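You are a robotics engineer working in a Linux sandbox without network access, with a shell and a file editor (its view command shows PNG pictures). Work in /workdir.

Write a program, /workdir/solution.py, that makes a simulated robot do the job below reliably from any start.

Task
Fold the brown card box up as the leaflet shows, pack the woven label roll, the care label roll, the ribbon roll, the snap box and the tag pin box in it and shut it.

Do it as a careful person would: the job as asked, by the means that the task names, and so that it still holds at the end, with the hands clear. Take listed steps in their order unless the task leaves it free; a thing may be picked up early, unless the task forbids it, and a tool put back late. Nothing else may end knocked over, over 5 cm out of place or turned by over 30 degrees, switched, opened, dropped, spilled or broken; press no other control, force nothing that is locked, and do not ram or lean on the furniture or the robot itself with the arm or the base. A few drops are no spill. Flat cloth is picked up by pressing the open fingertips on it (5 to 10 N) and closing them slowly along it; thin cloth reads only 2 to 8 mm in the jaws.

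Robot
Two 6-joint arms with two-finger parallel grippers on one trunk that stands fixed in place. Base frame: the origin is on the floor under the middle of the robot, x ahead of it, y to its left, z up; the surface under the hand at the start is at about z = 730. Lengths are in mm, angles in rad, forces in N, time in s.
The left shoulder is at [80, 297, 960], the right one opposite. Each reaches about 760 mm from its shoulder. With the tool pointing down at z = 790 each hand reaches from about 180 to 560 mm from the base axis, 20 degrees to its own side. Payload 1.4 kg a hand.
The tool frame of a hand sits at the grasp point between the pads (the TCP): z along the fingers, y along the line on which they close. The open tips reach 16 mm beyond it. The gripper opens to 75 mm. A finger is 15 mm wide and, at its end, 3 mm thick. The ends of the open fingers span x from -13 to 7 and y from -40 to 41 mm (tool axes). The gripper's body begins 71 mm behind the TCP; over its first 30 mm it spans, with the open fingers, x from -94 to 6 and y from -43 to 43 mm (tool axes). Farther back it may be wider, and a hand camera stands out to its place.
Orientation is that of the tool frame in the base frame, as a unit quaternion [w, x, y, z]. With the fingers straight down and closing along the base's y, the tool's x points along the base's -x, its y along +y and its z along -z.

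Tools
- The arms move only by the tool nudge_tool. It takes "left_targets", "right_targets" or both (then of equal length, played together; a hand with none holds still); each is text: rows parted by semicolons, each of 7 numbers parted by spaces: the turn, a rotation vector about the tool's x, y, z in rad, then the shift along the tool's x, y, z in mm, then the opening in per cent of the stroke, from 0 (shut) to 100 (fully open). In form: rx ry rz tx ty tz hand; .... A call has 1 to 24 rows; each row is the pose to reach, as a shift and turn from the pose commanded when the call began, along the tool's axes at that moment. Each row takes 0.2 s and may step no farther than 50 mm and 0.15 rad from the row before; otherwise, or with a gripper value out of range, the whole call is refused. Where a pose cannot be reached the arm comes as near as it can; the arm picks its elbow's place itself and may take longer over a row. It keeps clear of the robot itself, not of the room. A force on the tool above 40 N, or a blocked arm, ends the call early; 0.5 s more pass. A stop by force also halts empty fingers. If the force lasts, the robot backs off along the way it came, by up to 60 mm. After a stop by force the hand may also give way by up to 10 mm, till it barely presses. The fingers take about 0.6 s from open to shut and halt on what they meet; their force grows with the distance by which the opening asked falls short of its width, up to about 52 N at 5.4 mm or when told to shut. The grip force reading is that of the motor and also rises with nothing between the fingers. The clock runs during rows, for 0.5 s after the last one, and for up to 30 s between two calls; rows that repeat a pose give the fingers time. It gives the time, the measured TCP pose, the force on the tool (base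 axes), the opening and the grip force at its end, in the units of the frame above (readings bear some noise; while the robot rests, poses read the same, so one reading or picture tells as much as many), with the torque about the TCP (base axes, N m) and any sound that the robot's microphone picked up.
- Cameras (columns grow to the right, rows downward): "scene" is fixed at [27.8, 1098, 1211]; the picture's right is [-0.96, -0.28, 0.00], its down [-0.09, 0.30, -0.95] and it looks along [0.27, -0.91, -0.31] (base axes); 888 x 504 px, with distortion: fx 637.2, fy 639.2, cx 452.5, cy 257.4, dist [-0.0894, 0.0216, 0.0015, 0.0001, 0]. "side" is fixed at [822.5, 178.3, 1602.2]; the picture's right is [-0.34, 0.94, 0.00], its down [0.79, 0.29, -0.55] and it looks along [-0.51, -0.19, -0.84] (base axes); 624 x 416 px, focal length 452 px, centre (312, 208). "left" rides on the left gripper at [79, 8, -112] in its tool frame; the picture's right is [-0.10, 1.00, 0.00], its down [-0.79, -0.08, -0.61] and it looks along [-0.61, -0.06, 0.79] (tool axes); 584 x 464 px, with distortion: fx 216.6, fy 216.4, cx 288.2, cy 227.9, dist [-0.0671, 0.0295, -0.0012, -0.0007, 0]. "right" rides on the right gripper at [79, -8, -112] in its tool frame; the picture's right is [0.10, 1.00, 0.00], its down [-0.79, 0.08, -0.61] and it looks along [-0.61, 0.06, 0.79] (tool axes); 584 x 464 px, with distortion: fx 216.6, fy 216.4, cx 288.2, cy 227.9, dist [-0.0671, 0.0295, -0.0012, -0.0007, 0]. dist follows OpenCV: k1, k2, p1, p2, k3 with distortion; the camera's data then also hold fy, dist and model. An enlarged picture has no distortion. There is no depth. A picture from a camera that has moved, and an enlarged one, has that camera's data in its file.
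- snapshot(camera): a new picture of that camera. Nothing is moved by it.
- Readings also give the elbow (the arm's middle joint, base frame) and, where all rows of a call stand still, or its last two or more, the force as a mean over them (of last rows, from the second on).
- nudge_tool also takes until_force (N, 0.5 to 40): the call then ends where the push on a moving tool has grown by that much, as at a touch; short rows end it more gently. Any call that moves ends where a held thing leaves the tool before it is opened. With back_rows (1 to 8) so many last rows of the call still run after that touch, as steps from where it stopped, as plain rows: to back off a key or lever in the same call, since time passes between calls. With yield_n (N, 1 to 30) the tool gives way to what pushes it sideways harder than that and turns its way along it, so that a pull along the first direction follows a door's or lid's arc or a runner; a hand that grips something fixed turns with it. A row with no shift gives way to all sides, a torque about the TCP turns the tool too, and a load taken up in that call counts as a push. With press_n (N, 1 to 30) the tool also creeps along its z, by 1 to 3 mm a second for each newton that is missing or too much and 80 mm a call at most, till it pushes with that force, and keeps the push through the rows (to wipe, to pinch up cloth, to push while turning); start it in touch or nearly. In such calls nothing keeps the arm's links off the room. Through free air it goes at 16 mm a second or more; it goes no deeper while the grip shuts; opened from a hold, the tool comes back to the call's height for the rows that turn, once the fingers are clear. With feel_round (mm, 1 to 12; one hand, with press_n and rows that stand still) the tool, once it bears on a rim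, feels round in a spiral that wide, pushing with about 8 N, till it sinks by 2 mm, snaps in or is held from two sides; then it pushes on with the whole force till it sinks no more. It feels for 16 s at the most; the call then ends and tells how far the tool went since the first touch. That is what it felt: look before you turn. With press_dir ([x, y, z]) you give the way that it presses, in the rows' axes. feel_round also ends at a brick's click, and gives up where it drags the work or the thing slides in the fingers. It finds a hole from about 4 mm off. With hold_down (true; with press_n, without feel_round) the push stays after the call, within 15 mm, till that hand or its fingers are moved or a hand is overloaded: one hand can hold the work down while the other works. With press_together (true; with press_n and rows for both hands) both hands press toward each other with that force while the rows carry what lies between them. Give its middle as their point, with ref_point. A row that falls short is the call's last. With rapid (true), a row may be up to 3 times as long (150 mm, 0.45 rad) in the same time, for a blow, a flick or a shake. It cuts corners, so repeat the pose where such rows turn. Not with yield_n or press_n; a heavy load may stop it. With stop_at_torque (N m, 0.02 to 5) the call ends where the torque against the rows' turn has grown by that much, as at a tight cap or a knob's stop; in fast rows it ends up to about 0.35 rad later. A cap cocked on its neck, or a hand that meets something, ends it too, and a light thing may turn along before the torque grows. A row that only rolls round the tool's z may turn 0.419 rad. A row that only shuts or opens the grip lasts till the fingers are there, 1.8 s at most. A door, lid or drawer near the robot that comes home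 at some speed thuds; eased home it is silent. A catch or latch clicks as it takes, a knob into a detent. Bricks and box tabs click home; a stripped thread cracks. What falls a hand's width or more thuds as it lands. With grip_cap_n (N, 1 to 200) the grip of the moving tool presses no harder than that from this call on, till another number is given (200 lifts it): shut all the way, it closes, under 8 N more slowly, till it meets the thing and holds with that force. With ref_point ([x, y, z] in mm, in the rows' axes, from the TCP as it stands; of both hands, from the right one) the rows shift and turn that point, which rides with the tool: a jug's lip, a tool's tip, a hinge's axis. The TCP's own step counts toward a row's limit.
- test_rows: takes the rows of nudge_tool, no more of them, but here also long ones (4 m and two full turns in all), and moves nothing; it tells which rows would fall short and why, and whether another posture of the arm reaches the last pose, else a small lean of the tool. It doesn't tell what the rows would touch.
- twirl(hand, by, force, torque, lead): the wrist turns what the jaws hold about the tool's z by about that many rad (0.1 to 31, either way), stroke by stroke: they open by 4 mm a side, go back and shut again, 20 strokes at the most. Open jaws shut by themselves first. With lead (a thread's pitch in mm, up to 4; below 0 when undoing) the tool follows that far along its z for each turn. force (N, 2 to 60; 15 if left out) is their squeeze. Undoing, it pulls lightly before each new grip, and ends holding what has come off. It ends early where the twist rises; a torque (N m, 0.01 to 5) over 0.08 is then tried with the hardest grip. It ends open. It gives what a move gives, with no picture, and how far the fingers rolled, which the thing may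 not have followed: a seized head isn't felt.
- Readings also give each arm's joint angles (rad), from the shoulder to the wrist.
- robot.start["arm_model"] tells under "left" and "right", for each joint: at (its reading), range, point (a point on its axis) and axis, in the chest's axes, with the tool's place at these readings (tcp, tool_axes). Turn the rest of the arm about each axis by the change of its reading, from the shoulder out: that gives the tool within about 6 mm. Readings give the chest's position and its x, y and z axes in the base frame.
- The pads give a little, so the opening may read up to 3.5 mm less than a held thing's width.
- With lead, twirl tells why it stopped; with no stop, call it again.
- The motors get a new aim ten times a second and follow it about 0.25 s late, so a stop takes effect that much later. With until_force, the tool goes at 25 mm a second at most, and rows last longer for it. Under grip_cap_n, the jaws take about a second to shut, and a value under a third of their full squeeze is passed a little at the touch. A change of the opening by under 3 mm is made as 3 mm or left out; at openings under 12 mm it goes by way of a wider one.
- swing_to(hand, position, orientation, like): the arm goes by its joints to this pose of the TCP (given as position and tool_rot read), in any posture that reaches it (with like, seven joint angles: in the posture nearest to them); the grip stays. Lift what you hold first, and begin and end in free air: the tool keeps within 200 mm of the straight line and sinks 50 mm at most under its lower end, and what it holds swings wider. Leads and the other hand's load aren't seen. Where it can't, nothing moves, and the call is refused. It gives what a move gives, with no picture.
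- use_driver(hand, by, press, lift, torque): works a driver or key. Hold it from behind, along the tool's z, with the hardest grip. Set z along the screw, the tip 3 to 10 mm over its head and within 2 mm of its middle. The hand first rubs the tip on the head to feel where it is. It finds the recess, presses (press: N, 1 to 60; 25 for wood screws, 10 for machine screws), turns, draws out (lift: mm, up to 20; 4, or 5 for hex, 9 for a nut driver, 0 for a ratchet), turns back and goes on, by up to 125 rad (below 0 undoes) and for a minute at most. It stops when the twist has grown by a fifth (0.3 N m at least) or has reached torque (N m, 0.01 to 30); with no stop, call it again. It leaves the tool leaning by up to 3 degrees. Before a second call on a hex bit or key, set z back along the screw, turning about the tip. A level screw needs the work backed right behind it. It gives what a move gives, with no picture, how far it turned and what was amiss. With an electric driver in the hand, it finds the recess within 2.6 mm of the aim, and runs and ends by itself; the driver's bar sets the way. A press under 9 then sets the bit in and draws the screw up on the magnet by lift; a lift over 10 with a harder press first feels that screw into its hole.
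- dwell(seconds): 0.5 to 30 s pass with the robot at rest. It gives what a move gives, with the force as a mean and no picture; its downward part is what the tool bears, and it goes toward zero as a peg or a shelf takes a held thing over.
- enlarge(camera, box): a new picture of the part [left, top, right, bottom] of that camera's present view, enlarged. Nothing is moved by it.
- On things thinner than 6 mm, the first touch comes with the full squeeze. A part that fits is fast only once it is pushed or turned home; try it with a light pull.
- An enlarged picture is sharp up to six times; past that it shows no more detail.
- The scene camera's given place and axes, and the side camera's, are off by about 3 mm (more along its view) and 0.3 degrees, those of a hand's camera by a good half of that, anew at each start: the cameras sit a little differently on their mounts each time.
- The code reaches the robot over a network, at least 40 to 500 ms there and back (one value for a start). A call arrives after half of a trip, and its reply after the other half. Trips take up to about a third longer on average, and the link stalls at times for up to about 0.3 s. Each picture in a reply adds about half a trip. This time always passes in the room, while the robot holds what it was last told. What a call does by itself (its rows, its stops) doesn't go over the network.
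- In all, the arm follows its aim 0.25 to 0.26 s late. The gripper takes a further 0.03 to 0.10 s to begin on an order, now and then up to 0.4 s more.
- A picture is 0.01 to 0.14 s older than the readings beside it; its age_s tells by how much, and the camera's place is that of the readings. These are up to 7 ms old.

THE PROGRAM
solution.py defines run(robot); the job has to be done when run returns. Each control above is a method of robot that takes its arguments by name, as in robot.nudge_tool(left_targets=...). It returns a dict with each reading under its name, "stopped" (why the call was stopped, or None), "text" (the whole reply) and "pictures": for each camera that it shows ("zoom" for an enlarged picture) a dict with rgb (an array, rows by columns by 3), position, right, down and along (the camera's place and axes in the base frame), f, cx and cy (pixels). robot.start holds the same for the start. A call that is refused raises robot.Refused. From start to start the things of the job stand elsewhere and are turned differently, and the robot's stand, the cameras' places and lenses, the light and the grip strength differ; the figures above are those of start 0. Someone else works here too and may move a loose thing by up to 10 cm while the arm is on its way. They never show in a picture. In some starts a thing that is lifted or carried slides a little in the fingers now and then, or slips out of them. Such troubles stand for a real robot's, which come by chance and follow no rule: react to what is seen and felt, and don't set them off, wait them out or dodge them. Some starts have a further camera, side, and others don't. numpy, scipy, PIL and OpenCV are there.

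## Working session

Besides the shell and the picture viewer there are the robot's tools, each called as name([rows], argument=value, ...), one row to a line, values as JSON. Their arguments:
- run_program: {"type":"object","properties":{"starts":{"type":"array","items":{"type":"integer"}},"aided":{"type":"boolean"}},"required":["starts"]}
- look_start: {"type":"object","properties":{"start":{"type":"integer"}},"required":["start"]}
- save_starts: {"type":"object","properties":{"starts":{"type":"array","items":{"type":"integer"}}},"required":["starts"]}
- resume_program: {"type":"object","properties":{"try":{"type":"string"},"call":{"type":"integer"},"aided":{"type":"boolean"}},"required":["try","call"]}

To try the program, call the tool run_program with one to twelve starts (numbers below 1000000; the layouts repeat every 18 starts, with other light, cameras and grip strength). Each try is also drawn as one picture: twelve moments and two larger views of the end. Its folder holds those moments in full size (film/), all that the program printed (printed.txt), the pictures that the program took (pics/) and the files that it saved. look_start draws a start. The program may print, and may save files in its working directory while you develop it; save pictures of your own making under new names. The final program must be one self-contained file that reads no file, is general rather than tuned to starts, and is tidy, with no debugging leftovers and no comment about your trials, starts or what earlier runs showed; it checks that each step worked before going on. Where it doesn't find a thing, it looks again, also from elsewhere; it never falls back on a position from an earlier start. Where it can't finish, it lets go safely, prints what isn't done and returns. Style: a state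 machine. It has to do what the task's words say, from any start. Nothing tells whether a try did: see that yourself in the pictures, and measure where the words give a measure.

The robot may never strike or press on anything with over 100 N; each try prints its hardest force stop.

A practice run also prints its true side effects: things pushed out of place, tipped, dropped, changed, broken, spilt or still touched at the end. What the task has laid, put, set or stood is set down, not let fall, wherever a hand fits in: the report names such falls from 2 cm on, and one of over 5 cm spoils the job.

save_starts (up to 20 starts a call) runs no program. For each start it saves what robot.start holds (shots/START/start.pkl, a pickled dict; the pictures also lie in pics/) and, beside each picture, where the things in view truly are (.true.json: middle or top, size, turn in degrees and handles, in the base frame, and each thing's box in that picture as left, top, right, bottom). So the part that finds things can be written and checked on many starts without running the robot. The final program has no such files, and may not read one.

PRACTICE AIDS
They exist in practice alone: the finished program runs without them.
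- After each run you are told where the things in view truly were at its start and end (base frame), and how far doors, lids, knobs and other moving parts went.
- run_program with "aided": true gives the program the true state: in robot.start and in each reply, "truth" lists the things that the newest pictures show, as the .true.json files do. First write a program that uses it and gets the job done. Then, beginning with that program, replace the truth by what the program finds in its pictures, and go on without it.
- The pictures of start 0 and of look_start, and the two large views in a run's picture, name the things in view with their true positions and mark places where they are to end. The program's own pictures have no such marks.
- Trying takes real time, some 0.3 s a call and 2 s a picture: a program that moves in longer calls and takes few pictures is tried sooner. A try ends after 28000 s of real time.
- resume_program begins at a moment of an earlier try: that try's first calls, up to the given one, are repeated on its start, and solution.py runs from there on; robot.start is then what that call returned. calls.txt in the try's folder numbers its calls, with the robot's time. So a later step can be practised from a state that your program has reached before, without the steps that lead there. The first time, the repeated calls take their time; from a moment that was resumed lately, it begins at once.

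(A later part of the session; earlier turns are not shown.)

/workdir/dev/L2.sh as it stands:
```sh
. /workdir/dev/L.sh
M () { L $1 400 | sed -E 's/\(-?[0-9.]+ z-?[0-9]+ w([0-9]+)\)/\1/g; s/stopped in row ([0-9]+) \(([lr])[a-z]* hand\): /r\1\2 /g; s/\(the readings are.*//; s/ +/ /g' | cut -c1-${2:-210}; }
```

```bash
cd /workdir; cat src/7_packing.py; cat src/8_job.py
```

```text
"§ Moving the items"
SURE=0.8
PLAY=11
AMPLE=14
CLEAR=38
DRAW=70
CARRY_HEIGHTS=(35,62,90,130,180)
GRASP_LEANS=(-15,0,8,16,24,31,37,42,47)
class Hold(namedtuple('Hold','name hand lean turn')):
    """How a hand holds an item: the fingers lean by so many degrees, in a plane turned from the item's x."""
    def span(self): return ITEMS[self.name].size[int(abs(np.cos(self.turn))>0.7)]
    def bearing(self,point):
        x,y,_=from_shoulder(self.hand,point);return np.arctan2(y,x)
    def roll(self,place): return wrap(yaw_of(place)+self.turn-self.bearing(place[:3,3]))
    def step(self,point,yaw,width):
        """The jaws round the item when the middle of its underside is at point."""
        c,s=cos_sin(self.lean);ahead=rot_z(yaw)[:,0];along=s*ahead-c*UP
        tip=point+4*s*ahead+(7+3*abs(s))*UP
        return Step(tool(tip,along,-ahead),width)
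    def at(self,place,width): return self.step(place[:3,3],yaw_of(place)+self.turn,width)
def hold_slack(cell,hold,place,obstacles):
    """The slack with which a hand can pick an item up at a place, or set it down there."""
    if abs(hold.roll(place))>1.9: return -99
    step=hold.at(place,hold.span()+PLAY);slack=cell.rate(hold.hand,[step.up(height) for height in(0,30,60,85)],obstacles)[0]
    return min(slack,2*finger_gap(step,obstacles)-4,AMPLE)
def hold_value(cell,hold,place,slack):
    awkward=abs(hold.lean)/8+abs(hold.roll(place))
    return slack+2*min(slack-3,0)-awkward-cell.variety*cell.random.random()
def spot_items(cell,picture,names,middle,half):
    """Look for items round a point, on the table and in the box. Returns the sure finds as (score, place)."""
    camera=cell.belief.camera(picture);finds={}
    for name in names:
        score,place=find_item(name,picture,camera,middle,half,TABLE)
        if score>=SURE and cell.is_over_floor(place):
            score,place=find_item(name,picture,camera,place[:3,3],(15,15),TABLE+2*HALF_CARD)
        if score>=SURE: finds[name]=(score,place)
    return finds
def search(cell,names):
    """Look over the table from one place after another until the items are found. Returns those missing."""
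    best={};names=list(names)
    for name in names: cell.forget(name)
    for x,sideways,lean in((490,125,0.45),(480,340,0.45),(400,125,0),(380,340,0),(520,220,0.7)):
        height=max(TABLE+165,cell.obstacles()[:,2].max(initial=0)+50)
        x,sideways=[x,sideways]+cell.variety*cell.random.uniform(-3,3,2)
        goals={hand:cell.viewpoint(hand,[x,-MIRROR[hand]*sideways,height],lean) for hand in HANDS}
        for picture in cell.pictures_from(goals):
            eye=cell.belief.camera(picture)[:3,3]
            for name,(score,place) in spot_items(cell,picture,names,eye+[110+160*lean,0,0],(230,260)).items():
                value=min(score,1.3)-np.linalg.norm(place[:3,3]-eye)/500
                if value>best.get(name,(-np.inf,))[0]: best[name]=(value,place)
        if len(best)==len(names) and(sideways>300 or min(value for value,_ in best.values())>0.5): break
    for name,(_,place) in best.items(): cell.note(name,place)
    return[name for name in names if name not in best]
def slot_places(cell,hold):
    """The free slots with the ways to lie in them, as (place, cost). The awkward near slot goes first."""
    item=ITEMS[hold.name];taken=[local[:2,3] for name,local in cell.packed.items() if name!=hold.name]
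    room=cdist(item.slots,taken+[(0,999)]).min(1);box=cell.belief.box()
    slots=[slot for slot,gap in zip(item.slots,room) if gap>=min(47,room.max())]
    turns=np.radians(np.arange(0,360,15 if item.is_round else 180))
    return[(box@frame(rot_z(turn),[*slot,HALF_CARD]),slot[0]*box[0,0]/12) for slot,turn in product(slots,turns)]
def spare_places(cell,name,origin,zone,later):
    """Free places on the table outside a zone, as (place, cost); best if handy among later obstacles."""
    x,y=np.meshgrid(np.arange(cell.far_bound-42,max(300,cell.near_edge+60),-12),np.arange(cell.right_bound+65,cell.left_bound-50,12))
    spots=np.c_[x.ravel(),y.ravel()];others=[place[:2,3] for place in cell.items.values()]
    room=np.minimum(cdist(spots,zone).min(1)-CLEAR-4,cdist(spots,others+[(0,0)]).min(1)-70)
    reach=np.hypot(spots[:,0]-60,np.abs(spots[:,1])-300)
    costs=np.maximum(0,20-room)/4+np.maximum(0,reach-540)/8+np.linalg.norm(spots-origin,axis=1)/80;chosen=[]
    for i in np.argsort(costs):
        if room[i]>0 and reach[i]<660 and all(np.linalg.norm(spots[i]-spots[j])>45 for j in chosen): chosen.append(i)
    is_round=ITEMS[name].is_round;places=[]
    holds=[Hold(name,hand,lean,np.radians(turn)) for hand,lean,turn in product(HANDS,(0,16,24),range(0,360,30) if is_round else(90,270))]
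    for i in chosen[:22]:
        for yaw in range(0,360,30):
            place=frame(rot_z(np.radians(yaw)),[*spots[i],TABLE])
            if yaw==0 or not is_round: ease=max(hold_slack(cell,hold,place,later) for hold in holds)
            places.append((place,costs[i]+np.clip(8-ease,0,14)))
    return places
def best_place(cell,hold,spare):
    """The best place for a held item, in a slot or else among some spare places, as (slack, value, place)."""
    obstacles=cell.obstacles(skip=[hold.name]);best=(-99,-np.inf,None)
    for place,cost in sorted(slot_places(cell,hold) if spare is None else spare,key=lambda entry:entry[1]):
        if AMPLE-cost<best[1]: break
        slack=hold_slack(cell,hold,place,obstacles);value=hold_value(cell,hold,place,slack)-cost
        if slack>-15 and value>best[1]: best=(slack,value,place)
    return best
def plan_hold(cell,name,spare=None):
    """The best hold for taking an item to a slot, or to a spare place. Returns it with its slack."""
    place=cell.places()[name];obstacles=cell.obstacles(skip=[name]);best=(-np.inf,None,-99);picks={}
    for hand,lean,turn in product(HANDS,GRASP_LEANS,np.arange(0,360,15 if ITEMS[name].is_round else 90)):
        hold=Hold(name,hand,lean,np.radians(turn));slack=hold_slack(cell,hold,place,obstacles)
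        value=hold_value(cell,hold,place,slack);kind=(hand,lean,hold.span())
        if slack>-15 and value>picks.get(kind,(-np.inf,))[0]: picks[kind]=(value,hold,slack)
    for value,hold,slack in picks.values():
        slack_there,value_there,_=best_place(cell,hold,spare)
        if value+value_there>best[0]: best=(value+value_there,hold,min(slack,slack_there))
    return best[1:]
def is_held(cell,hold): return -7<cell.opening(hold.hand)-hold.span()<4
def sight_item(cell,name,hand,step_at):
    """Hover above the step at an item, and find the item from close by. Returns its place."""
    planned=place=cell.places()[name];cell.travel({hand:step_at(place).up(85),OTHER[hand]:None})
    for height in(85,50):
        cell.move(hand,[step_at(place).up(height)],hold=1);picture=cell.snapshot(hand)
        finds=spot_items(cell,picture,[name],place[:3,3],(30,30)) or spot_items(cell,picture,[name],place[:3,3],(130,130))
        if not finds and height==50: break
        if not finds: cell.forget(name);raise Moved(f'the {name} is not where it was')
        place=finds[name][1];turned=wrap(2*(yaw_of(place)-yaw_of(planned)))/2*(not ITEMS[name].is_round)
        place=frame(rot_z(yaw_of(planned)+turned),place[:3,3]);cell.note(name,place)
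        if apart(place,planned)[0]>16 or abs(turned)>0.2: raise Moved(f'the {name} has moved')
    return place
def draw_nearer(cell,name):
    """Set a fingertip on an item that lies too far off to be gripped, and draw it towards the arm."""
    place=cell.items[name];obstacles=cell.obstacles(skip=[name]);options=[]
    def at(choice,place,drawn=0):
        hand,out,roll,way=choice;tip=place[:3,3]+ITEMS[name].height*UP+7*way
        return Step(frame(p=drawn*way)@leaning(hand,tip,out,0,roll),0,-6*UP+2.5*way*(drawn>0))
    def key_steps(choice): return[at(choice,place),at(choice,place).up(85),at(choice,place,DRAW)]
    def cost_of(choice):
        hand,out,_,way=choice;track=place[:3,3]+np.outer(np.linspace(0,DRAW,5),way)
        room=cdist(track[:,:2],obstacles[:,:2]).min()-ITEMS[name].size[0]/2
        return 4*out+25*(way@unit(from_shoulder(hand,place[:3,3]))+1)+2*max(0,15-room)
    for hand in HANDS:
        ways=[rot_z(swerve)@unit(-from_shoulder(hand,place[:3,3])) for swerve in(-0.8,-0.4,0,0.4,0.8)]
        choices=product([hand],(0.6,0.9,1.2,1.5,1.9),(-1.6,-1.1,1.1,1.6),ways)
        options+=cell.options(choices,key_steps,cost_of,obstacles,[hand])
    choice=cell.best(sorted(options,key=lambda option:-option.value)).choice;hand=choice[0]
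    place=sight_item(cell,name,hand,lambda place:at(choice,place))
    shifted=cell.creep(hand,at(choice,place).up(12))@place;press=at(choice,shifted)
    cell.move(hand,[press.slack(),press._replace(force=press.force/2),press],30,hold=3);before=cell.pose(hand)
    cell.move(hand,[at(choice,shifted,drawn) for drawn in(5,DRAW)],50,hold=3)
    cell.note(name,frame(p=(cell.pose(hand)[:3,3]-before[:3,3])*[1,1,0])@place);cell.let_go(hand)
def pick_up(cell,hold):
    """Look at an item from close by, take it, and check that it is in the jaws."""
    name,hand=hold.name,hold.hand;place=cell.places()[name];obstacles=cell.obstacles(skip=[name])
    width=next((w for w in(OPEN,hold.span()+20) if finger_gap(hold.at(place,w),obstacles)>6),hold.span()+PLAY)
    place=sight_item(cell,name,hand,lambda place:hold.at(place,width))
    step=hold.at(place,width);step=step._replace(pose=cell.creep(hand,step.up(26))@step.pose)
    cell.move(hand,[step],50,hold=1)
    if cell.pose(hand)[2,3]>hold.at(place,width).pose[2,3]+8: raise Trouble(f'the fingers did not get round the {name}')
    cell.move(hand,[step._replace(width=0)],hold=6,grip_cap_n=14)
    if not is_held(cell,hold): raise Trouble(f'the {name} was missed')
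    cell.hold=hold;cell.forget(name)
    return place
def carry_way(cell,hold,start,end):
    """Steps from one place to above another, each as low as a wide berth round all things allows."""
    obstacles=cell.obstacles();tall=obstacles[obstacles[:,2]>TABLE+55];detours=[[]];m=MIRROR[hold.hand]
    if len(tall):
        passes=sorted((tall[:,1].min()-25,tall[:,1].max()+35),key=lambda y:abs(y-start[1,3]))
        detours+=[[(tall[:,0].max()+berth,y) for y in ys] for ys in(passes,passes[1:]) for berth in(66,90)]
    def at(point,roll,lean,height):
        return hold._replace(lean=lean).step(np.r_[point,TABLE+height],hold.bearing(point)+roll,hold.span())
    def value_of(step):
        slack,balls,_=cell.rate(hold.hand,[step])
        if balls is None: return slack
        berth=(cdist(balls[0,BULK],obstacles).min(1)-RADII[BULK]).min()
        return min(0,slack-6,berth-24,finger_gap(step,obstacles)-15)-(step.pose[2,3]-TABLE)/20
    def lowest(point,roll,lean):
        least=obstacles[np.linalg.norm(obstacles[:,:2]-point,axis=1)<ITEMS[hold.name].size[0]/2+26,2].max(initial=0)-TABLE+12+abs(lean-hold.lean)/4
        heights=[height for height in CARRY_HEIGHTS if height>=least] or[least]
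        return max(heights,key=lambda height:value_of(at(point,roll,lean,height)))
    best=(-np.inf,None)
    for(more_roll,lean),detour in product(((0,hold.lean),(0,28),(0.45*m,28),(0.9*m,28)),detours):
        corners=np.array([start[:2,3],*detour,end[:2,3]])
        legs=[np.linspace(a,b,int(np.linalg.norm(b-a)/22)+2)[1:] for a,b in zip(corners,corners[1:])]
        points=np.vstack([corners[:1],*legs]);midway=np.minimum(1,2.2*np.sin(np.linspace(0,np.pi,len(points))))
        rolls=np.linspace(hold.roll(start),hold.roll(end),len(points))+midway*more_roll
        stations=list(zip(points,rolls,hold.lean+midway*(lean-hold.lean)))
        index=np.arange(len(stations))
        heights=([lowest(*station) for station in stations]-25*np.abs(index[:,None]-index)).max(1)
        steps=[at(*station,height) for station,height in zip(stations,heights)]
        values=[value_of(step) for step in steps];value=min(values)+sum(values)/16
        if value>best[0]: best=(value,steps)
        if min(values)>-4.8: break
    return[step._replace(width=0) for step in best[1]]
def set_down(cell,start,spare):
    """Carry the held item to a slot, or to a spare place, and let go once it stands."""
    hold=cell.hold;hand=hold.hand;place=best_place(cell,hold,spare)[2]
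    if place is None: raise Trouble(f'there is no place for the {hold.name}')
    way=carry_way(cell,hold,start,place)
    cell.move(hand,way[:1],60,carrying=True);cell.move(hand,way[1:],130,0.7,carrying=True)
    if spare is None:
        before=cell.belief.box();cell.look(hand);place=cell.belief.box()@inverse(before)@place
    if not is_held(cell,hold): raise Trouble(f'the {hold.name} has slipped out')
    step=hold.at(place,0);above=62 if spare is None else 25
    step=step._replace(pose=cell.creep(hand,step.up(above),carrying=True)@step.pose)
    cell.move(hand,[step.up(10)],60,carrying=True)
    cell.move(hand,[step.adding(-1.5*UP)],30,hold=1,carrying=True)
    if cell.pose(hand)[2,3]>hold.at(place,0).pose[2,3]+13: raise Trouble(f'the {hold.name} met something on its way down')
    opened=step._replace(width=hold.span()+PLAY);cell.hold=None;cell.note(hold.name,place)
    cell.move(hand,[step]+[opened]*4+[opened.up(25),opened.up(80)],60)
def fits(name,local):
    """Whether an item at this place in the box's frame leaves room for the lid's wings and flap."""
    x,y,_=apply(local,item_outline(name)).T
    return np.abs(x).max()<89 and y.min()>-54 and y.max()<65
"§ The job"
class GiveUp(Exception):
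    """A step has failed too often."""
WINDOWS={**dict.fromkeys(SIDES,(83,125)),**dict.fromkeys(EARS[:2],(80,110)),**dict.fromkeys(EARS[2:],(86,125)),**dict.fromkeys(WINGS,(87,125)),'flap':(50,150)}
"# Where the box lies for each stage: its least x, its least distance from the table's edge, how far it lies to the side that its front faces, and by how many degrees its lid is turned away from the robot. Panels on the robot's side need table under their edges."
STAGES={'near side':(400,172,25,4),'walls':(372,48,42,5),'front':(374,55,12,4),'near wing':(395,108,105,15),'cover':(382,55,92,-3),'contents':(380,70,25,4)}
"# No more than a corner of the blank juts out over the table's edge."
OVERHANG=75
class Job:
    """The state machine. Each state makes one move, checks its outcome and names the state to go on with."""
    def __init__(self,robot):
        self.cell=Cell(robot);self.belief=self.cell.belief
        self.tries=Counter();self.prised=set();self.in_doubt=();self.stage=None;self.state=self.survey
    def run(self):
        shaken=False
        while self.state:
            try:
                if shaken: self.recover()
                shaken=False;self.state=self.state()
            except(Trouble,ArithmeticError,LookupError,ValueError) as trouble:
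                print(f'{self.state.__name__}: {trouble}');shaken=True
                self.attempt('get past '+self.state.__name__,16)
    def attempt(self,what,limit):
        """Count a try at something. Later tries choose more freely among the ways to do it."""
        self.cell.variety=min(12,5*self.tries[what]);self.tries[what]+=1
        if self.tries[what]>limit: raise GiveUp(f'could not {what}')
    def recover(self):
        self.cell.withdraw()
        if self.state!=self.survey and not self.cell.hold: self.check_creases()
    def work_on(self,*creases):
        """Mark creases as unknown until they have been measured again."""
        self.in_doubt=creases
    def check_creases(self):
        self.cell.observe(*self.in_doubt);self.in_doubt=()
    def is_set(self,name): return WINDOWS[name][0]<=self.belief.angle(name)<=WINDOWS[name][1]
    def nearest_first(self,names): return sorted(names,key=lambda name:self.belief.crease(name)[0,3])
    def work_pose(self,stage):
        """Where the box is to lie for a stage, turned the way that is nearer to how it lies now."""
        cell=self.cell;least_x,from_edge,y,turn=STAGES[stage];x=max(least_x,cell.near_edge+from_edge)
        if np.cos(self.belief.part('box')[2])<0: return np.array([x,y,np.radians(180+turn)])
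        return np.array([x,min(-y,cell.left_bound-290),np.radians(-turn)])
    def position(self,stage):
        """Bring the box to its place for a stage. Once there, it may drift while the work goes well."""
        goal=self.work_pose(stage);leeway=1.7 if stage==self.stage and not self.cell.variety else 1
        for _ in range(5):
            x,y,turn=self.belief.part('box')-goal;near=stage.startswith('near')
            if -13*(1 if near else leeway)<x<(12+18*near)*leeway and abs(y)<20*leeway and abs(wrap(turn))<0.1*leeway: break
            if self.make_room([goal],CLEAR-12): continue
            (tow_box if self.belief.angle('front')>80 else slide_box)(self.cell,goal);self.cell.observe();leeway*=1.15
        self.stage=stage
    def zone(self,goals):
        """Points on the table that the box covers on its way to some poses."""
        start=self.belief.part('box');points=fold_points(panel_frames(self.belief.angles()),FACE_PANEL,FACE_POINT)[::2]
        changes=[np.r_[goal[:2]-start[:2],wrap(goal[2]-start[2])] for goal in goals]
        poses=[start+t*change for change in changes for t in np.linspace(0,1,6)]
        return np.vstack([apply(box_frame(pose),points)[:,:2] for pose in poses or[start]])
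    def in_the_way(self,goals,margin):
        zone=self.zone(goals);gaps={name:cdist([place[:2,3]],zone).min() for name,place in self.cell.items.items()}
        return sorted((name for name in gaps if gaps[name]<margin),key=lambda name:-self.cell.items[name][0,3])
    def make_room(self,goals,margin):
        """Move one item that is in the way to a free spot. Returns whether there was any."""
        names=self.in_the_way(goals,margin)
        if names: self.attempt(f'move the {names[0]} aside',7);self.set_aside(names[0],self.zone(goals))
        return bool(names)
    def spare_places(self,name,origin,zone):
        folded={**dict.fromkeys(CREASES,90),'back':46,'lid':0,'flap':65}
        later=apply(box_frame(self.work_pose('contents'))@inverse(self.belief.box()),self.belief.standing(folded))
        return spare_places(self.cell,name,origin[:2,3],zone,np.r_[later,self.cell.obstacles(skip=[name,*NAMES])])
    def set_aside(self,name,zone):
        spare=self.spare_places(name,self.cell.items[name],zone);hold,slack=plan_hold(self.cell,name,spare)
        reach=min(np.linalg.norm(from_shoulder(hand,self.cell.items[name][:3,3])) for hand in HANDS)
        if slack<3 and reach>630 and self.tries[f'draw the {name} nearer']<4:
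            self.attempt(f'draw the {name} nearer',4);draw_nearer(self.cell,name)
        elif hold is None: raise Trouble(f'no way to move the {name} was found')
        else: set_down(self.cell,pick_up(self.cell,hold),spare)
    def tend_items(self):
        """Set down an item that a trouble has left in a hand, and look for those that are lost."""
        cell=self.cell
        if cell.hold and is_held(cell,cell.hold):
            hold=cell.hold;start=cell.aim(hold.hand)@inverse(hold.at(frame(),0).pose)
            fits_in=self.state==self.pack and best_place(cell,hold,None)[0]>-3 and self.tries['get past pack']%3
            set_down(cell,start,None if fits_in else self.spare_places(hold.name,start,self.zone([self.work_pose('contents')])))
        cell.hold=None;lost=[name for name in ITEMS if name not in cell.places()]
        if lost and(missing:=search(cell,lost)): raise Trouble(f'the {missing[0]} was not found')
    def survey(self):
        """Find the blank and the items, and learn the arms' errors from views of the blank."""
        cell,belief=self.cell,self.belief;self.attempt('find the box and the items',4)
        pictures=[cell.snapshot(camera) for camera in('scene',*HANDS)]
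        belief.forget();belief.expect('box',belief.locate(pictures)[0],[25,25,0.1])
        for picture in pictures: belief.align(picture)
        if not cell.calibrate(): return self.survey
        cell.travel(dict.fromkeys(HANDS));cell.call('dwell',seconds=0.5);pictures=pictures[1:]+[cell.snapshot(hand) for hand in HANDS]
        blank=apply(belief.box(),RIM_POINT);limit=blank[:,0].min()+OVERHANG
        edges=[edge for picture in pictures if(edge:=find_table_edge(belief,picture,limit))]
        if not edges and limit>240: raise Trouble("the table's edge was not seen")
        cell.near_edge=np.median(edges or[limit])
        self.tend_items();items=np.array([place[:2,3] for place in cell.items.values()])
        cell.far_bound=max(items[:,0].max()+45,630)
        cell.right_bound=min(items[:,1].min(),-360)-70;cell.left_bound=max(items[:,1].max()+60,blank[:,1].max()+20,230)
        return self.clear
    def clear(self):
        """Move items that lie where the blank is to be folded."""
        self.tend_items()
        return self.clear if self.make_room([self.work_pose('near side'),self.work_pose('walls')],CLEAR) else self.sides
    def raise_leaf(self,name,final,stage):
        self.attempt(f'fold the {name}',10);self.tend_items();self.position(stage);self.work_on(*(NAMES[i] for i in CARRIED[name]))
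        if self.belief.angle(name)>=20 or name in self.prised:
            self.prised.discard(name);bend(self.cell,name,final);self.check_creases();return
        if not prise(self.cell,name): self.check_creases()
        if self.belief.angle(name)>4.5: self.prised.add(name)
        self.work_on()
    def can_lie_flat(self,side): return all(self.belief.angle(ear)<45 for ear in EARS if PANELS[ear].parent==side)
    def sides(self):
        for name,stage in zip(self.nearest_first(SIDES),('near side','walls')):
            if not self.is_set(name) and self.can_lie_flat(name): self.raise_leaf(name,170,stage);return self.sides
        return self.ears
    def right_a_side(self,tolerance,tries):
        """Stand up a side that leans too far, unless that was tried often enough. Returns whether it did."""
        for name in SIDES:
            what=f'right the {name} to within {tolerance} degrees';angle=self.belief.angle(name)
            if abs(angle-90.5)>tolerance and self.tries[what]<tries:
                self.attempt(what,tries);self.work_on(name)
                if angle<58: bend(self.cell,name,97)
                else: set_panel(self.cell,name,95,90)
                self.check_creases()
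                return True
        return False
    def ears(self):
        """Turn the four ears in, and leave the sides upright."""
        if any(self.belief.angle(name)<65 and self.can_lie_flat(name) for name in SIDES): return self.sides
        if self.right_a_side(26,4): return self.ears
        for name in EARS[::-1]:
            if not self.is_set(name) and(self.tries[f'fold the {name}']<4 or self.belief.angle(name)<65):
                self.attempt(f'fold the {name}',8);self.position('walls');self.work_on(*(NAMES[i] for i in CARRIED[PANELS[name].parent]))
                fold_ear(self.cell,name,158 if 'front' in name else 161);self.check_creases()
                return self.ears
        return self.ears if self.right_a_side(5.5,1) else self.front
    def front(self):
        """Raise the front wall, and roll it over the ears until its tabs click."""
        cell,belief=self.cell,self.belief
        if belief.angle('front')<=80 and self.right_a_side(10,3): return self.front
        self.attempt('lock the front wall',14);self.position('front');self.work_on(*FRONT_WALL)
        if belief.angle('front')<7: lift_front(cell,False)
        if belief.angle('front')<28: lift_front(cell,True)
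        elif belief.angle('front')<=80 or not cell.clicks:
            roll_front(cell)
            if not cell.clicks: self.work_on(*FRONT_WALL,*SIDES)
        self.check_creases()
        if belief.angle('front')<=80: return self.front
        self.work_on('front');seat_front(cell);self.check_creases();self.tries['seat the front wall']+=1
        is_locked=belief.angle('front')>80 and(cell.clicks or self.tries['seat the front wall']>2)
        return self.cover if is_locked else self.front
    def cover(self):
        """Crease the lid's wings and its flap."""
        for name,final,stage in zip((*self.nearest_first(WINGS),'flap'),(170,170,125),('near wing','cover','cover')):
            if not self.is_set(name): self.raise_leaf(name,final,stage);return self.cover
        return self.back
    def back(self):
        angle=self.belief.angle('back')
        if angle>38: return self.pack
        self.attempt('raise the back wall',7);self.position('contents');self.work_on('back','lid')
        if angle<15: lift_back(self.cell)
        else: Lid(self.cell).raise_back()
        self.check_creases()
        return self.back
    def pack(self):
        """Put the next item in its slot, by way of a nearer spot if need be, and look into the box."""
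        cell=self.cell;self.tend_items()
        name=next((name for name in ITEMS if name not in cell.packed or not fits(name,cell.packed[name])),None)
        if name is None: return self.shut
        self.attempt(f'pack the {name}',9);self.position('contents');hold,slack=plan_hold(cell,name)
        tries=self.tries[f'pack the {name}']
        if slack<(2 if tries==1 else -3) and name in cell.items and tries%3: self.set_aside(name,self.zone([]));return self.pack
        if hold is None: raise Trouble(f'no way to pack the {name} was found')
        set_down(cell,pick_up(cell,hold),None);self.check_contents()
        return self.pack
    def check_contents(self):
        cell=self.cell;names=list(cell.packed);pictures=cell.observe()
        finds=[spot_items(cell,picture,names,self.belief.box()[:3,3],(110,110)) for picture in pictures]
        for name in names:
            cell.forget(name);seen=[found[name] for found in finds if name in found]
            if seen: cell.note(name,max(seen,key=lambda find:find[0])[1])
    def gape(self): return 180-self.belief.angle('back')-self.belief.angle('lid')
    def shut(self):
        self.attempt('shut the lid',8)
        if self.tries['shut the lid']==1: self.cell.observe('back','lid','flap')
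        if self.gape()>50: self.position('contents')
        self.work_on('back','lid','flap')
        if self.gape()<12: press_lid(self.cell)
        else: Lid(self.cell).shut()
        return self.check
    def check(self):
        """Let the card settle with the hands off, and see that the lid has stayed down."""
        self.cell.travel(dict.fromkeys(HANDS));self.cell.call('dwell',seconds=5);self.check_creases()
        if self.gape()>(3 if self.tries['shut the lid']<3 else 6) or self.belief.angle('flap')<75: return self.shut
        self.cell.observe(*SIDES);self.cell.travel(dict.fromkeys(HANDS))
        if min(map(self.belief.angle,SIDES))<75: raise GiveUp('a side of the box leans out')
        return None
    def abandon(self,reason):
        """Let go safely and tell what is left to do."""
        with suppress(Trouble): self.cell.withdraw()
        with suppress(Trouble):
            if self.cell.hold: self.tend_items()
        with suppress(Trouble): self.cell.travel(dict.fromkeys(HANDS))
        unpacked=', '.join(name for name in ITEMS if name not in self.cell.packed) or 'nothing'
        lid='shut' if self.gape()<6 else 'open'
        print(f'Not done: {reason} (state {self.state.__name__}). The lid is {lid}. Still to pack: {unpacked}.')
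def run(robot):
    job=Job(robot)
    try: job.run()
    except GiveUp as reason: job.abandon(reason)
    else: print('The box is folded, packed and shut.')
```

```bash
cd /workdir; python3 build.py dev calls=1400; cat dev/T.sh; tail -60 solution.py
```

```text
3572 lines; long: []
. /workdir/dev/L2.sh
# counts of operations and the trouble lines
T () { echo "== $1: $(M $1 300 | grep -oE '> (prise|bend|fold_ear|set_panel|lift_front False|roll_front|seat_front|slide_box|tow_box|lift_back|press_lid|pick_up|search|withdraw|[A-Za-z_.]*(shut|raise_back))' | sort | uniq -c | awk '{printf "%s%s ",$3,$1}')$(grep -E '^(DONE|Not|stopped at)' $1/printed.txt | cut -c1-90)"; M $1 600 | grep -B1 -E "^(survey|clear|sides|ears|front|cover|back|pack|shut|check): " | grep -v '^--' | sed -E 's/ITEM@[^I]*//g; s/STOP@[0-9]+ r[0-9]+[lr] the held t? ?//g' | cut -c1-${2:-150}; }
    d.update(clicks=c.clicks,wanted={h:tuple(w) for h,w in c.wanted.items()},hold=c.hold and tuple(c.hold),reply=r,mean=c.belief.mean,cov=c.belief.cov,mount=c.belief.mount,tries=dict(j.tries),prised=j.prised,in_doubt=j.in_doubt,stage=j.stage,state=name,count=COUNT[0])
    pickle.dump(d,open('s%04d.pkl'%COUNT[0],'wb'))
def state(name):
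    f=getattr(Job,name)
    @functools.wraps(f)
    def g(j):
        flush();save(j,name);note('[%d]'%COUNT[0])
        if name==OPT.get('until') or COUNT[0]>int(OPT.get('calls',1500)): raise Stop
        try: return f(j)
        finally: flush()
    setattr(Job,name,g)
for _n in'survey clear sides ears front cover back pack shut check'.split(): state(_n)
if 'extra' in OPT: exec(open('/workdir/dev/'+OPT['extra']).read())
def run(robot):
    d=pickle.load(open(OPT['resume'],'rb')) if 'resume' in OPT else None
    if d:
        class Proxy:
            start=pickle.load(open('/workdir/shots/0/start.pkl','rb'))
            def __getattr__(s,k): return getattr(robot,k)
        j=Job(Proxy());c=j.cell;b=c.belief
        for k in KEYS+['reply']: setattr(c,k,d[k])
        c.wanted={h:Row(*w) for h,w in d['wanted'].items()};c.hold=d['hold'] and Hold(*d['hold']);b.mean,b.cov,b.mount=d['mean'],d['cov'],d['mount']
        j.tries=Counter(d['tries']);j.prised=d['prised'];j.in_doubt=d['in_doubt'];j.stage=d.get('stage');c.clicks=d.get('clicks',0);j.state=getattr(j,d['state']);COUNT[0]=d['count'];SHOWN.update(b.angles())
    else: j=Job(robot)
    try: j.run();flush();print('DONE',COUNT[0],j.cell.reply.get('t'))
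    except GiveUp as e: flush();j.abandon(e)
    except Stop: flush();print('stopped at',COUNT[0])
    except Exception: flush();print(''.join(traceback.format_exc().splitlines(True)[-10:]))
    np.save('offs.npy',np.array(OFFS));print(' '*2500)
_prise=prise;_pl=Rig.play;INP=[0]
def prise(cell,name):
    INP[0]=1
    try: return _prise(cell,name)
    finally: INP[0]=0
def play_(s,paths,*a,**k):
    _pl(s,paths,*a,**k)
    if INP[0]:
        for h in paths:
            if s.wanted[h].wrench[2]<-5: note('(%.1f z%.0f w%.0f)'%(np.degrees(s.pose(h)[2,1]-s.aim(h)[2,1])*np.sign(s.aim(h)[:3,1]@(s.aim(h)[:3,3]-s.belief.box()@[0,0,0,1]@np.eye(4)[:,:3])),tip_of(s.pose(h))[2]-tip_of(s.aim(h))[2],s.opening(h)))
Rig.play=play_
if 'trace' in OPT:
    WATCH=OPT['trace'].split(',');_play=Rig.play
    def play(s,paths,*a,**k):
        n=int(OPT.get('split',999));m=max(map(len,paths.values()))
        if m>n and any(s.aim(h)[2,3]<TABLE+60 and s.belief.true_pose(h,paths[h][-1].q)[2,3]<TABLE+60 for h in paths):
            play(s,{h:p[:n] for h,p in paths.items()},**k);return play(s,{h:p[n:] or p[-1:] for h,p in paths.items()},*a,**k)
        _play(s,paths,*a,**k);low=[h for h in paths if s.pose(h)[2,3]<TABLE+int(OPT.get('low',85))]
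        if not low or COUNT[0]<int(OPT.get('from',0)): return
        flush();Bi=inverse(s.belief.box());n=COUNT[0];s.call('snapshot',camera=OPT.get('cam',low[0]));t=fresh()
        f=lambda v:','.join('%.0f'%x for x in v)
        print('   %d'%n,*['%s=%.0f'%(w,v) for w in WATCH for k,v in t.items() if AB(k)==w],*['| %s %s want %s w%.0f g%.0f F%s m%s'%(h[0],f(apply(Bi,tip_of(s.pose(h)))),f(apply(Bi,tip_of(s.aim(h)))),s.opening(h),s.reply[h+'_grip_force'],f(Bi[:3,:3]@s.wanted[h].wrench[:3]),f(Bi[:3,:3]@s.reply[h+'_contact_force'])) for h in low[:int(OPT.get('hands',1))]])
    Rig.play=play

if 'run_x' in globals(): run=run_x
around(None,'find_table_edge',lambda r,*a:note('edge',r))
GAPS=[];around(Cell,'routes',lambda r,*a:GAPS.append(max(x.gap for x in r)))
def gapnote(r,*a):
    if min(GAPS,default=9)<3: note('GAP@%d'%COUNT[0],round(min(GAPS)))
    GAPS.clear()
around(Cell,"travel",gapnote)
```

run_program(starts=[66,48], aided=true)

```text
start 66: the program ran to its end; ended at 1736 s after 962 calls; force stops 2, the hardest at 40 N; side effects: none; picture: runs/128_start66/film.png
truly, at the start (base frame, mm): brown card box middle [439.0, -25.0, 731.0], turned -158.0 degrees; woven label roll middle [709.0, -210.0, 739.0], turned -125.0 degrees; brown card box inside top [440.0, -27.0, 733.0], turned -158.0 degrees; care label roll middle [714.0, -290.0, 740.0], turned -98.0 degrees; ribbon roll middle [704.0, -82.0, 738.0], turned 87.0 degrees; snap box middle [688.0, 78.0, 740.0], turned -137.0 degrees; tag pin box middle [585.0, 214.0, 740.0], turned 155.0 degrees; spare label bundle middle [385.0, 472.0, 742.0], turned -84.0 degrees; thread reel middle [465.0, 470.0, 757.0], turned 90.0 degrees; brown card box right back ear middle [361.0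, -152.0, 731.0], turned to 0.0 degrees (shut 90.0, open 0.0); brown card box right lid wing middle [403.0, -229.0, 731.0], turned to 0.0 degrees (shut 90.0, open 0.0); small square tray middle [420.0, 360.0, 741.0], turned -90.0 degrees; brown card box right side middle [328.0, -70.0, 731.0], turned to 0.0 degrees (shut 90.0, open 0.0); brown card box back wall middle [472.0, -108.0, 731.0], turned to -0.0 degrees (shut 90.0, open 0.0); brown card box lid middle [503.0, -186.0, 731.0], turned to -0.0 degrees (shut 90.0, open 0.0); brown card box lid flap middle [533.0, -260.0, 731.0], turned to 0.0 degrees (shut 90.0, open 0.0)
truly, at the end (base frame, mm): brown card box middle [385.0, 24.0, 731.0], turned -179.0 degrees; woven label roll middle [385.0, -3.0, 742.0], turned -122.0 degrees; brown card box inside top [386.0, 22.0, 733.0], turned -179.0 degrees; care label roll middle [439.0, 1.0, 743.0], turned -126.0 degrees; ribbon roll middle [334.0, -2.0, 754.0], turned 76.0 degrees; snap box middle [688.0, 78.0, 740.0], turned -137.0 degrees; tag pin box middle [585.0, 214.0, 740.0], turned 155.0 degrees; brown card box lid flap middle [388.0, -154.0, 871.0], turned to 54.8 degrees (shut 90.0, open 0.0); brown card box right lid wing middle [295.0, -108.0, 821.0], turned to 90.0 degrees (shut 90.0, open 0.0); small square tray middle [420.0, 360.0, 741.0], turned -90.0 degrees; brown card box lid middle [387.0, -117.0, 808.0], turned to 5.2 degrees (shut 90.0, open 0.0); spare label bundle middle [385.0, 472.0, 742.0], turned -84.0 degrees; thread reel middle [465.0, 470.0, 757.0], turned 90.0 degrees; brown card box wall top middle [385.0, 87.0, 777.0], turned to 88.6 degrees (shut 90.0, open 0.0); brown card box right front ear middle [317.0, 86.0, 754.0], turned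 to 89.6 degrees (shut 90.0, open 0.0); brown card box left lid wing middle [478.0, -105.0, 821.0], turned to 95.1 degrees (shut 90.0, open 0.0)
truly, parts that move: brown card box right back ear turns from 90 (shut) to 0 (open) degrees: 0 at the start, -29.2 to 172 on the way, 94.8 at the end; brown card box right lid wing turns from 90 (shut) to 0 (open) degrees: 0 at the start, 0 to 172 on the way, 90 at the end; brown card box right side turns from 90 (shut) to 0 (open) degrees: 0 at the start, 0 to 150.1 on the way, 89.9 at the end; brown card box back wall turns from 90 (shut) to 0 (open) degrees: -0 at the start, -2.1 to 55 on the way, 42.7 at the end; brown card box lid turns from 90 (shut) to 0 (open) degrees: -0 at the start, -0.5 to 18 on the way, 5.2 at the end; brown card box lid flap turns from 90 (shut) to 0 (open) degrees: 0 at the start, 0 to 108.7 on the way, 54.8 at the end; brown card box left front ear turns from 90 (shut) to 0 (open) degrees: -0 at the start, -30.8 to 146.8 on the way, 89.6 at the end; brown card box wall top turns from 90 (shut) to 0 (open) degrees: -0 at the start, -0.1 to 99 on the way, 88.6 at the end

start 48: the program ran to its end; ended at 1887 s after 1119 calls; force stops 0; side effects: none; picture: runs/128_start48/film.png
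truly, at the start (base frame, mm): brown card box middle [439.0, -25.0, 731.0], turned -158.0 degrees; woven label roll middle [709.0, -210.0, 739.0], turned -125.0 degrees; brown card box inside top [440.0, -27.0, 733.0], turned -158.0 degrees; care label roll middle [714.0, -290.0, 740.0], turned -98.0 degrees; ribbon roll middle [704.0, -82.0, 738.0], turned 87.0 degrees; snap box middle [688.0, 78.0, 740.0], turned -137.0 degrees; tag pin box middle [585.0, 214.0, 740.0], turned 155.0 degrees; brown card box right back ear middle [361.0, -152.0, 731.0], turned to 0.0 degrees (shut 90.0, open 0.0); brown card box inner wall middle [387.0, 105.0, 731.0], turned to 0.0 degrees (shut 90.0, open 0.0); brown card box right lid wing middle [403.0, -229.0, 731.0], turned to 0.0 degrees (shut 90.0, open 0.0); brown card box wall top middle [396.0, 82.0, 731.0], turned to -0.0 degrees (shut 90.0, open 0.0); brown card box right side middle [328.0, -70.0, 731.0], turned to 0.0 degrees (shut 90.0, open 0.0); brown card box front wall middle [406.0, 58.0, 731.0], turned to -0.0 degrees (shut 90.0, open 0.0); brown card box back wall middle [472.0, -108.0, 731.0], turned to -0.0 degrees (shut 90.0, open 0.0); brown card box lid middle [503.0, -186.0, 731.0], turned to -0.0 degrees (shut 90.0, open 0.0); brown card box left front ear middle [515.0, 104.0, 731.0], turned to -0.0 degrees (shut 90.0, open 0.0)
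truly, at the end (base frame, mm): brown card box middle [382.0, 24.0, 731.0], turned -179.0 degrees; woven label roll middle [382.0, -1.0, 742.0], turned -123.0 degrees; brown card box inside top [382.0, 23.0, 733.0], turned -179.0 degrees; care label roll middle [434.0, -3.0, 743.0], turned -110.0 degrees; ribbon roll middle [324.0, 5.0, 754.0], turned -145.0 degrees; snap box middle [688.0, 78.0, 740.0], turned -137.0 degrees; tag pin box middle [585.0, 214.0, 740.0], turned 155.0 degrees; brown card box lid flap middle [386.0, -198.0, 822.0], turned to 52.6 degrees (shut 90.0, open 0.0); brown card box right lid wing middle [293.0, -135.0, 794.0], turned to 90.1 degrees (shut 90.0, open 0.0); small square tray middle [420.0, 360.0, 741.0], turned -90.0 degrees; brown card box lid middle [385.0, -138.0, 778.0], turned to -1.5 degrees (shut 90.0, open 0.0); spare label bundle middle [385.0, 472.0, 742.0], turned -84.0 degrees; thread reel middle [465.0, 470.0, 757.0], turned 90.0 degrees; brown card box wall top middle [381.0, 88.0, 777.0], turned to 86.0 degrees (shut 90.0, open 0.0); brown card box left lid wing middle [475.0, -132.0, 794.0], turned to 97.4 degrees (shut 90.0, open 0.0); brown card box right front ear middle [313.0, 87.0, 755.0], turned to 89.6 degrees (shut 90.0, open 0.0)
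truly, parts that move: brown card box right back ear turns from 90 (shut) to 0 (open) degrees: 0 at the start, -29 to 172 on the way, 81.3 at the end; brown card box inner wall turns from 90 (shut) to 0 (open) degrees: 0 at the start, -0.3 to 113.2 on the way, 93.1 at the end; brown card box right lid wing turns from 90 (shut) to 0 (open) degrees: 0 at the start, 0 to 172 on the way, 90.1 at the end; brown card box wall top turns from 90 (shut) to 0 (open) degrees: -0 at the start, -0.3 to 98.9 on the way, 86 at the end; brown card box right side turns from 90 (shut) to 0 (open) degrees: 0 at the start, 0 to 149.9 on the way, 88.9 at the end; brown card box front wall turns from 90 (shut) to 0 (open) degrees: -0 at the start, -0.2 to 90.8 on the way, 89.4 at the end; brown card box back wall turns from 90 (shut) to 0 (open) degrees: -0 at the start, -1.8 to 54.2 on the way, 26.5 at the end; brown card box lid turns from 90 (shut) to 0 (open) degrees: -0 at the start, -4.4 to 11.6 on the way, -1.5 at the end
```

```bash
cd /workdir; . dev/T.sh; T runs/128_start66 220; T runs/128_start48 220; M runs/128_start66 400 | head -30
```

```text
== runs/128_start66: bend7 fold_ear5 lift_back1 lift_front1 pick_up3 prise5 roll_front1 search17 seat_front1 set_panel2 slide_box4 tow_box3 withdraw17 Not done: could not get past pack (state pack). The lid is open. Still to pack: ribbon rol
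[175]> fold_ear left front ear 158 L s23 (R,0,12.1) R s25 gap46 LOOK@178 0.92 (0.92) STOP@180 r3l the force 
ears: stopped: r3l the force on the tool passed its limit at 40 N 
> draw_nearer ribbon roll R s22 (right,0.9,-1.6,[-0.9 -0.3 0 ]) 
pack: stopped: r8r the force on the tool passed its limit at 40 N 
> draw_nearer ribbon roll R s25 (right,1.2,-1.6,[-0.7 -0.7 0 ]) MISS@553 rr MISS@553 rr
pack: the ribbon roll is not where it was
[590]> search = (ribbon roll)
pack: the ribbon roll was not found
[615]> search = (ribbon roll)
pack: the ribbon roll was not found
[640]> search = (ribbon roll)
pack: the ribbon roll was not found
[665]> search = (ribbon roll)
pack: the ribbon roll was not found
[690]> search = (ribbon roll)
pack: the ribbon roll was not found
[715]> search = (ribbon roll)
pack: the ribbon roll was not found
[740]> search = (ribbon roll)
pack: the ribbon roll was not found
[765]> search = (ribbon roll)
pack: the ribbon roll was not found
[790]> search = (ribbon roll)
pack: the ribbon roll was not found
[815]> search = (ribbon roll)
pack: the ribbon roll was not found
[840]> search = (ribbon roll)
pack: the ribbon roll was not found
[865]> search = (ribbon roll)
pack: the ribbon roll was not found
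[890]> search = (ribbon roll)
pack: the ribbon roll was not found
[915]> search = (ribbon roll)
pack: the ribbon roll was not found
[940]> search = (ribbon roll)
pack: the ribbon roll was not found
== runs/128_start48: bend8 fold_ear4 lift_back1 lift_front1 pick_up5 prise6 roll_front2 search17 seat_front2 set_panel2 slide_box5 tow_box4 withdraw16 Not done: could not get past pack (state pack). The lid is open. Still to pack: ribbon rol
> pick_up (ribbon roll,right,31,0.262) MISS@652 rr 
pack: the ribbon roll has moved
[686]> search = (ribbon roll)
pack: the ribbon roll was not found
[715]> search = (ribbon roll)
pack: the ribbon roll was not found
[744]> search = (ribbon roll)
pack: the ribbon roll was not found
[771]> search = (ribbon roll)
pack: the ribbon roll was not found
[798]> search = (ribbon roll)
pack: the ribbon roll was not found
[825]> search = (ribbon roll)
pack: the ribbon roll was not found
[852]> search = (ribbon roll)
pack: the ribbon roll was not found
[879]> search = (ribbon roll)
pack: the ribbon roll was not found
[906]> search = (ribbon roll)
pack: the ribbon roll was not found
[933]> search = (ribbon roll)
pack: the ribbon roll was not found
[960]> search = (ribbon roll)
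pack: the ribbon roll was not found
[987]> search = (ribbon roll)
pack: the ribbon roll was not found
[1014]> search = (ribbon roll)
pack: the ribbon roll was not found
[1041]> search = (ribbon roll)
pack: the ribbon roll was not found
[1068]> search = (ribbon roll)
pack: the ribbon roll was not found
[1095]> search = (ribbon roll)
pack: the ribbon roll was not found
 [0] s0.99 l0.99 r1.01 l0.99 r1.00 l0.98 l0.99 l0.94 r0.98 r0.97 r0.99 edge 342 edge 284 edge 272 edge 286
> search ITEM@33 rr 1.3 [-4 11] 0 ITEM@33 sb 1.48 [-5 11] -2.5 ITEM@33 tpb 1.56 [-10 11] 1 ITEM@33 wlr 1.77 [-2 10] 0 ITEM@33 clr 2.06 [0 10] 0 ITEM@33 rr 1.36 [-7 9] 0 ITEM@37 wlr 1.73 [-2 16] 0 ITEM@37 clr 1.63 [-2 15] 0 = ()
[37]> slide_box L s25 ((0,-140),left,0,0,9) R s25 ((0,200),right,0.25,0,9) gap132 LOOK@41 0.997 (0.997) [-6.2 4.9 1.4] 454,24,-171 
> prise right side R s25 (0,0,1,0) 75 74 64 64 63 74 63 63 62 = True
[63]> bend right side 170 R s25 (25,-0.15,1,0.2) L s21 gap32 451,19,-168 rs=84/85 rfe=-16/-16 rbe=-17/-16
[79]> slide_box L s25 ((0,-140),left,0,0,9) R s24 ((0,200),right,0,0,9) gap144 377,46,-172 
> prise left side L s25 (48,0,1,0) LOOK@93 0.992 (0.992) [-8.9 2.2 1 ] 75 75 64 64 63 75 62 61 60 = True
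[105]> bend left side 170 L s15 (25,0,1,0.12) R s14 gap35 372,53,-168 ls=82/82 lfe=-7/-7 lbe=-7/-8
[122]> slide_box L s25 ((0,-140),left,0,0,9) R s25 ((0,200),right,0.5,0,9) gap186 LOOK@126 0.95 (0.95) [-7 3.1 1.3] 373,43,-174 
> bend left side 170 L s18 (25,0,1,0.12) R s25 gap28 LOOK@136 0.925 (0.925) 375,44,-174 ls=87/88 lfe=-14/-14 lbe=-14/-15
[146]> fold_ear left back ear 161 R s25 (R,0.4,22.6) L s25 gap36 373,43,-174 ls=73/74 lfe=-14/-14 lbe=89/88
[161]> fold_ear right back ear 161 R s25 (R,0.4,24.1) L s25 gap33 LOOK@164 0.667 (0.667,0.647,0.656) @175 0.87 373,43,-174 rs=78 rfe=-17/-16 rbe=95/96
[175]> fold_ear left front ear 158 L s23 (R,0,12.1) R s25 gap46 LOOK@178 0.92 (0.92) STOP@180 r3l the force 
ears: stopped: r3l the force on the tool passed its limit at 40 N 
> withdraw 374,43,-174 ls=81/82 lfe=-11/-11 lbe=87/88
[189]> fold_ear left front ear 158 L s25 (R,0.8,15.7) R s25 gap40 LOOK@192 0.975 (0.975) 374,43,-173 ls=75/75 lfe=81/83 lbe=88/88
[204]> fold_ear right front ear 158 L s18 (R,0,24.6) R s25 gap93 LOOK@207 0.773 (0.628,0.532,0.773) 373,42,-174 rs=78 rfe=100/92 rbe=95/95
[219]> set_panel right side 95 R s25 (0,0.25,-1,0) 377,39,-174 rs=86 rfe=100/92
[229]> set_panel left side 95 L s25 (0,0.5,-1,0) LOOK@232 0.928 (0.928) [-8.7 3 1 ] 380,33,-174 ls=88 rfe=100
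[239]> slide_box L s25 ((0,-140),left,0,0,9) R s25 ((0,200),right,0,0,9) gap153 LOOK@243 0.977 (0.977) [-7.3 3.3 1.6] 374,13,-175 rfe=100/92
> lift_front False L s25 (0,0,1,0) R s25 gap36 LOOK@253 0.924 (0.924) 
> lift_front True L s25 (0,0,1,0) R s19 gap35 LOOK@262 0.916 (0.916) 375,14,-175 rfe=100 front=46/46 top=0/4 inner=4/1
[276]> roll_front L s25 (-15,0,1,0) R s14 gap22 @294 heard: click, click 377,17,-175 rs=90/90 rfe=90/90 lfe=90/90 front=88/90 top=66/80 inner=87/99
> seat_front L s25 (0,0,1) LOOK@304 0.903 (0.903) 377,17,-176 front=88/89 top=88/90 inner=91/89
[312]> tow_box L s25 (0,0,-1,0) LOOK@315 0.972 (0.972) [-6.1 2.7 1.5] 395,105,-165 
> prise right wing R s25 (0,0,1,0) LOOK@328 0.976 (0.976) 75 75 59 58 57 75 57 57 56 = True
[340]> bend right wing 170 R s24 (13,0,-1,0.12) L s8 gap34 LOOK@344 0.991 (0.991) 390,104,-165 rw=100/98
[359]> tow_box L s25 (0,0,-1,0) LOOK@362 0.903 (0.903) [-8.4 5.8 2 ] 384,94,-183 
> prise left wing R s25 (-26,0,-1,0) 75 74 60 60 58 75 60 59 57 = True
[387]> bend left wing 170 R s25 (-26,0.15,-1,0.12) L s7 gap34 LOOK@390 0.943 (0.943) 392,89,-185 lw=98/98
```

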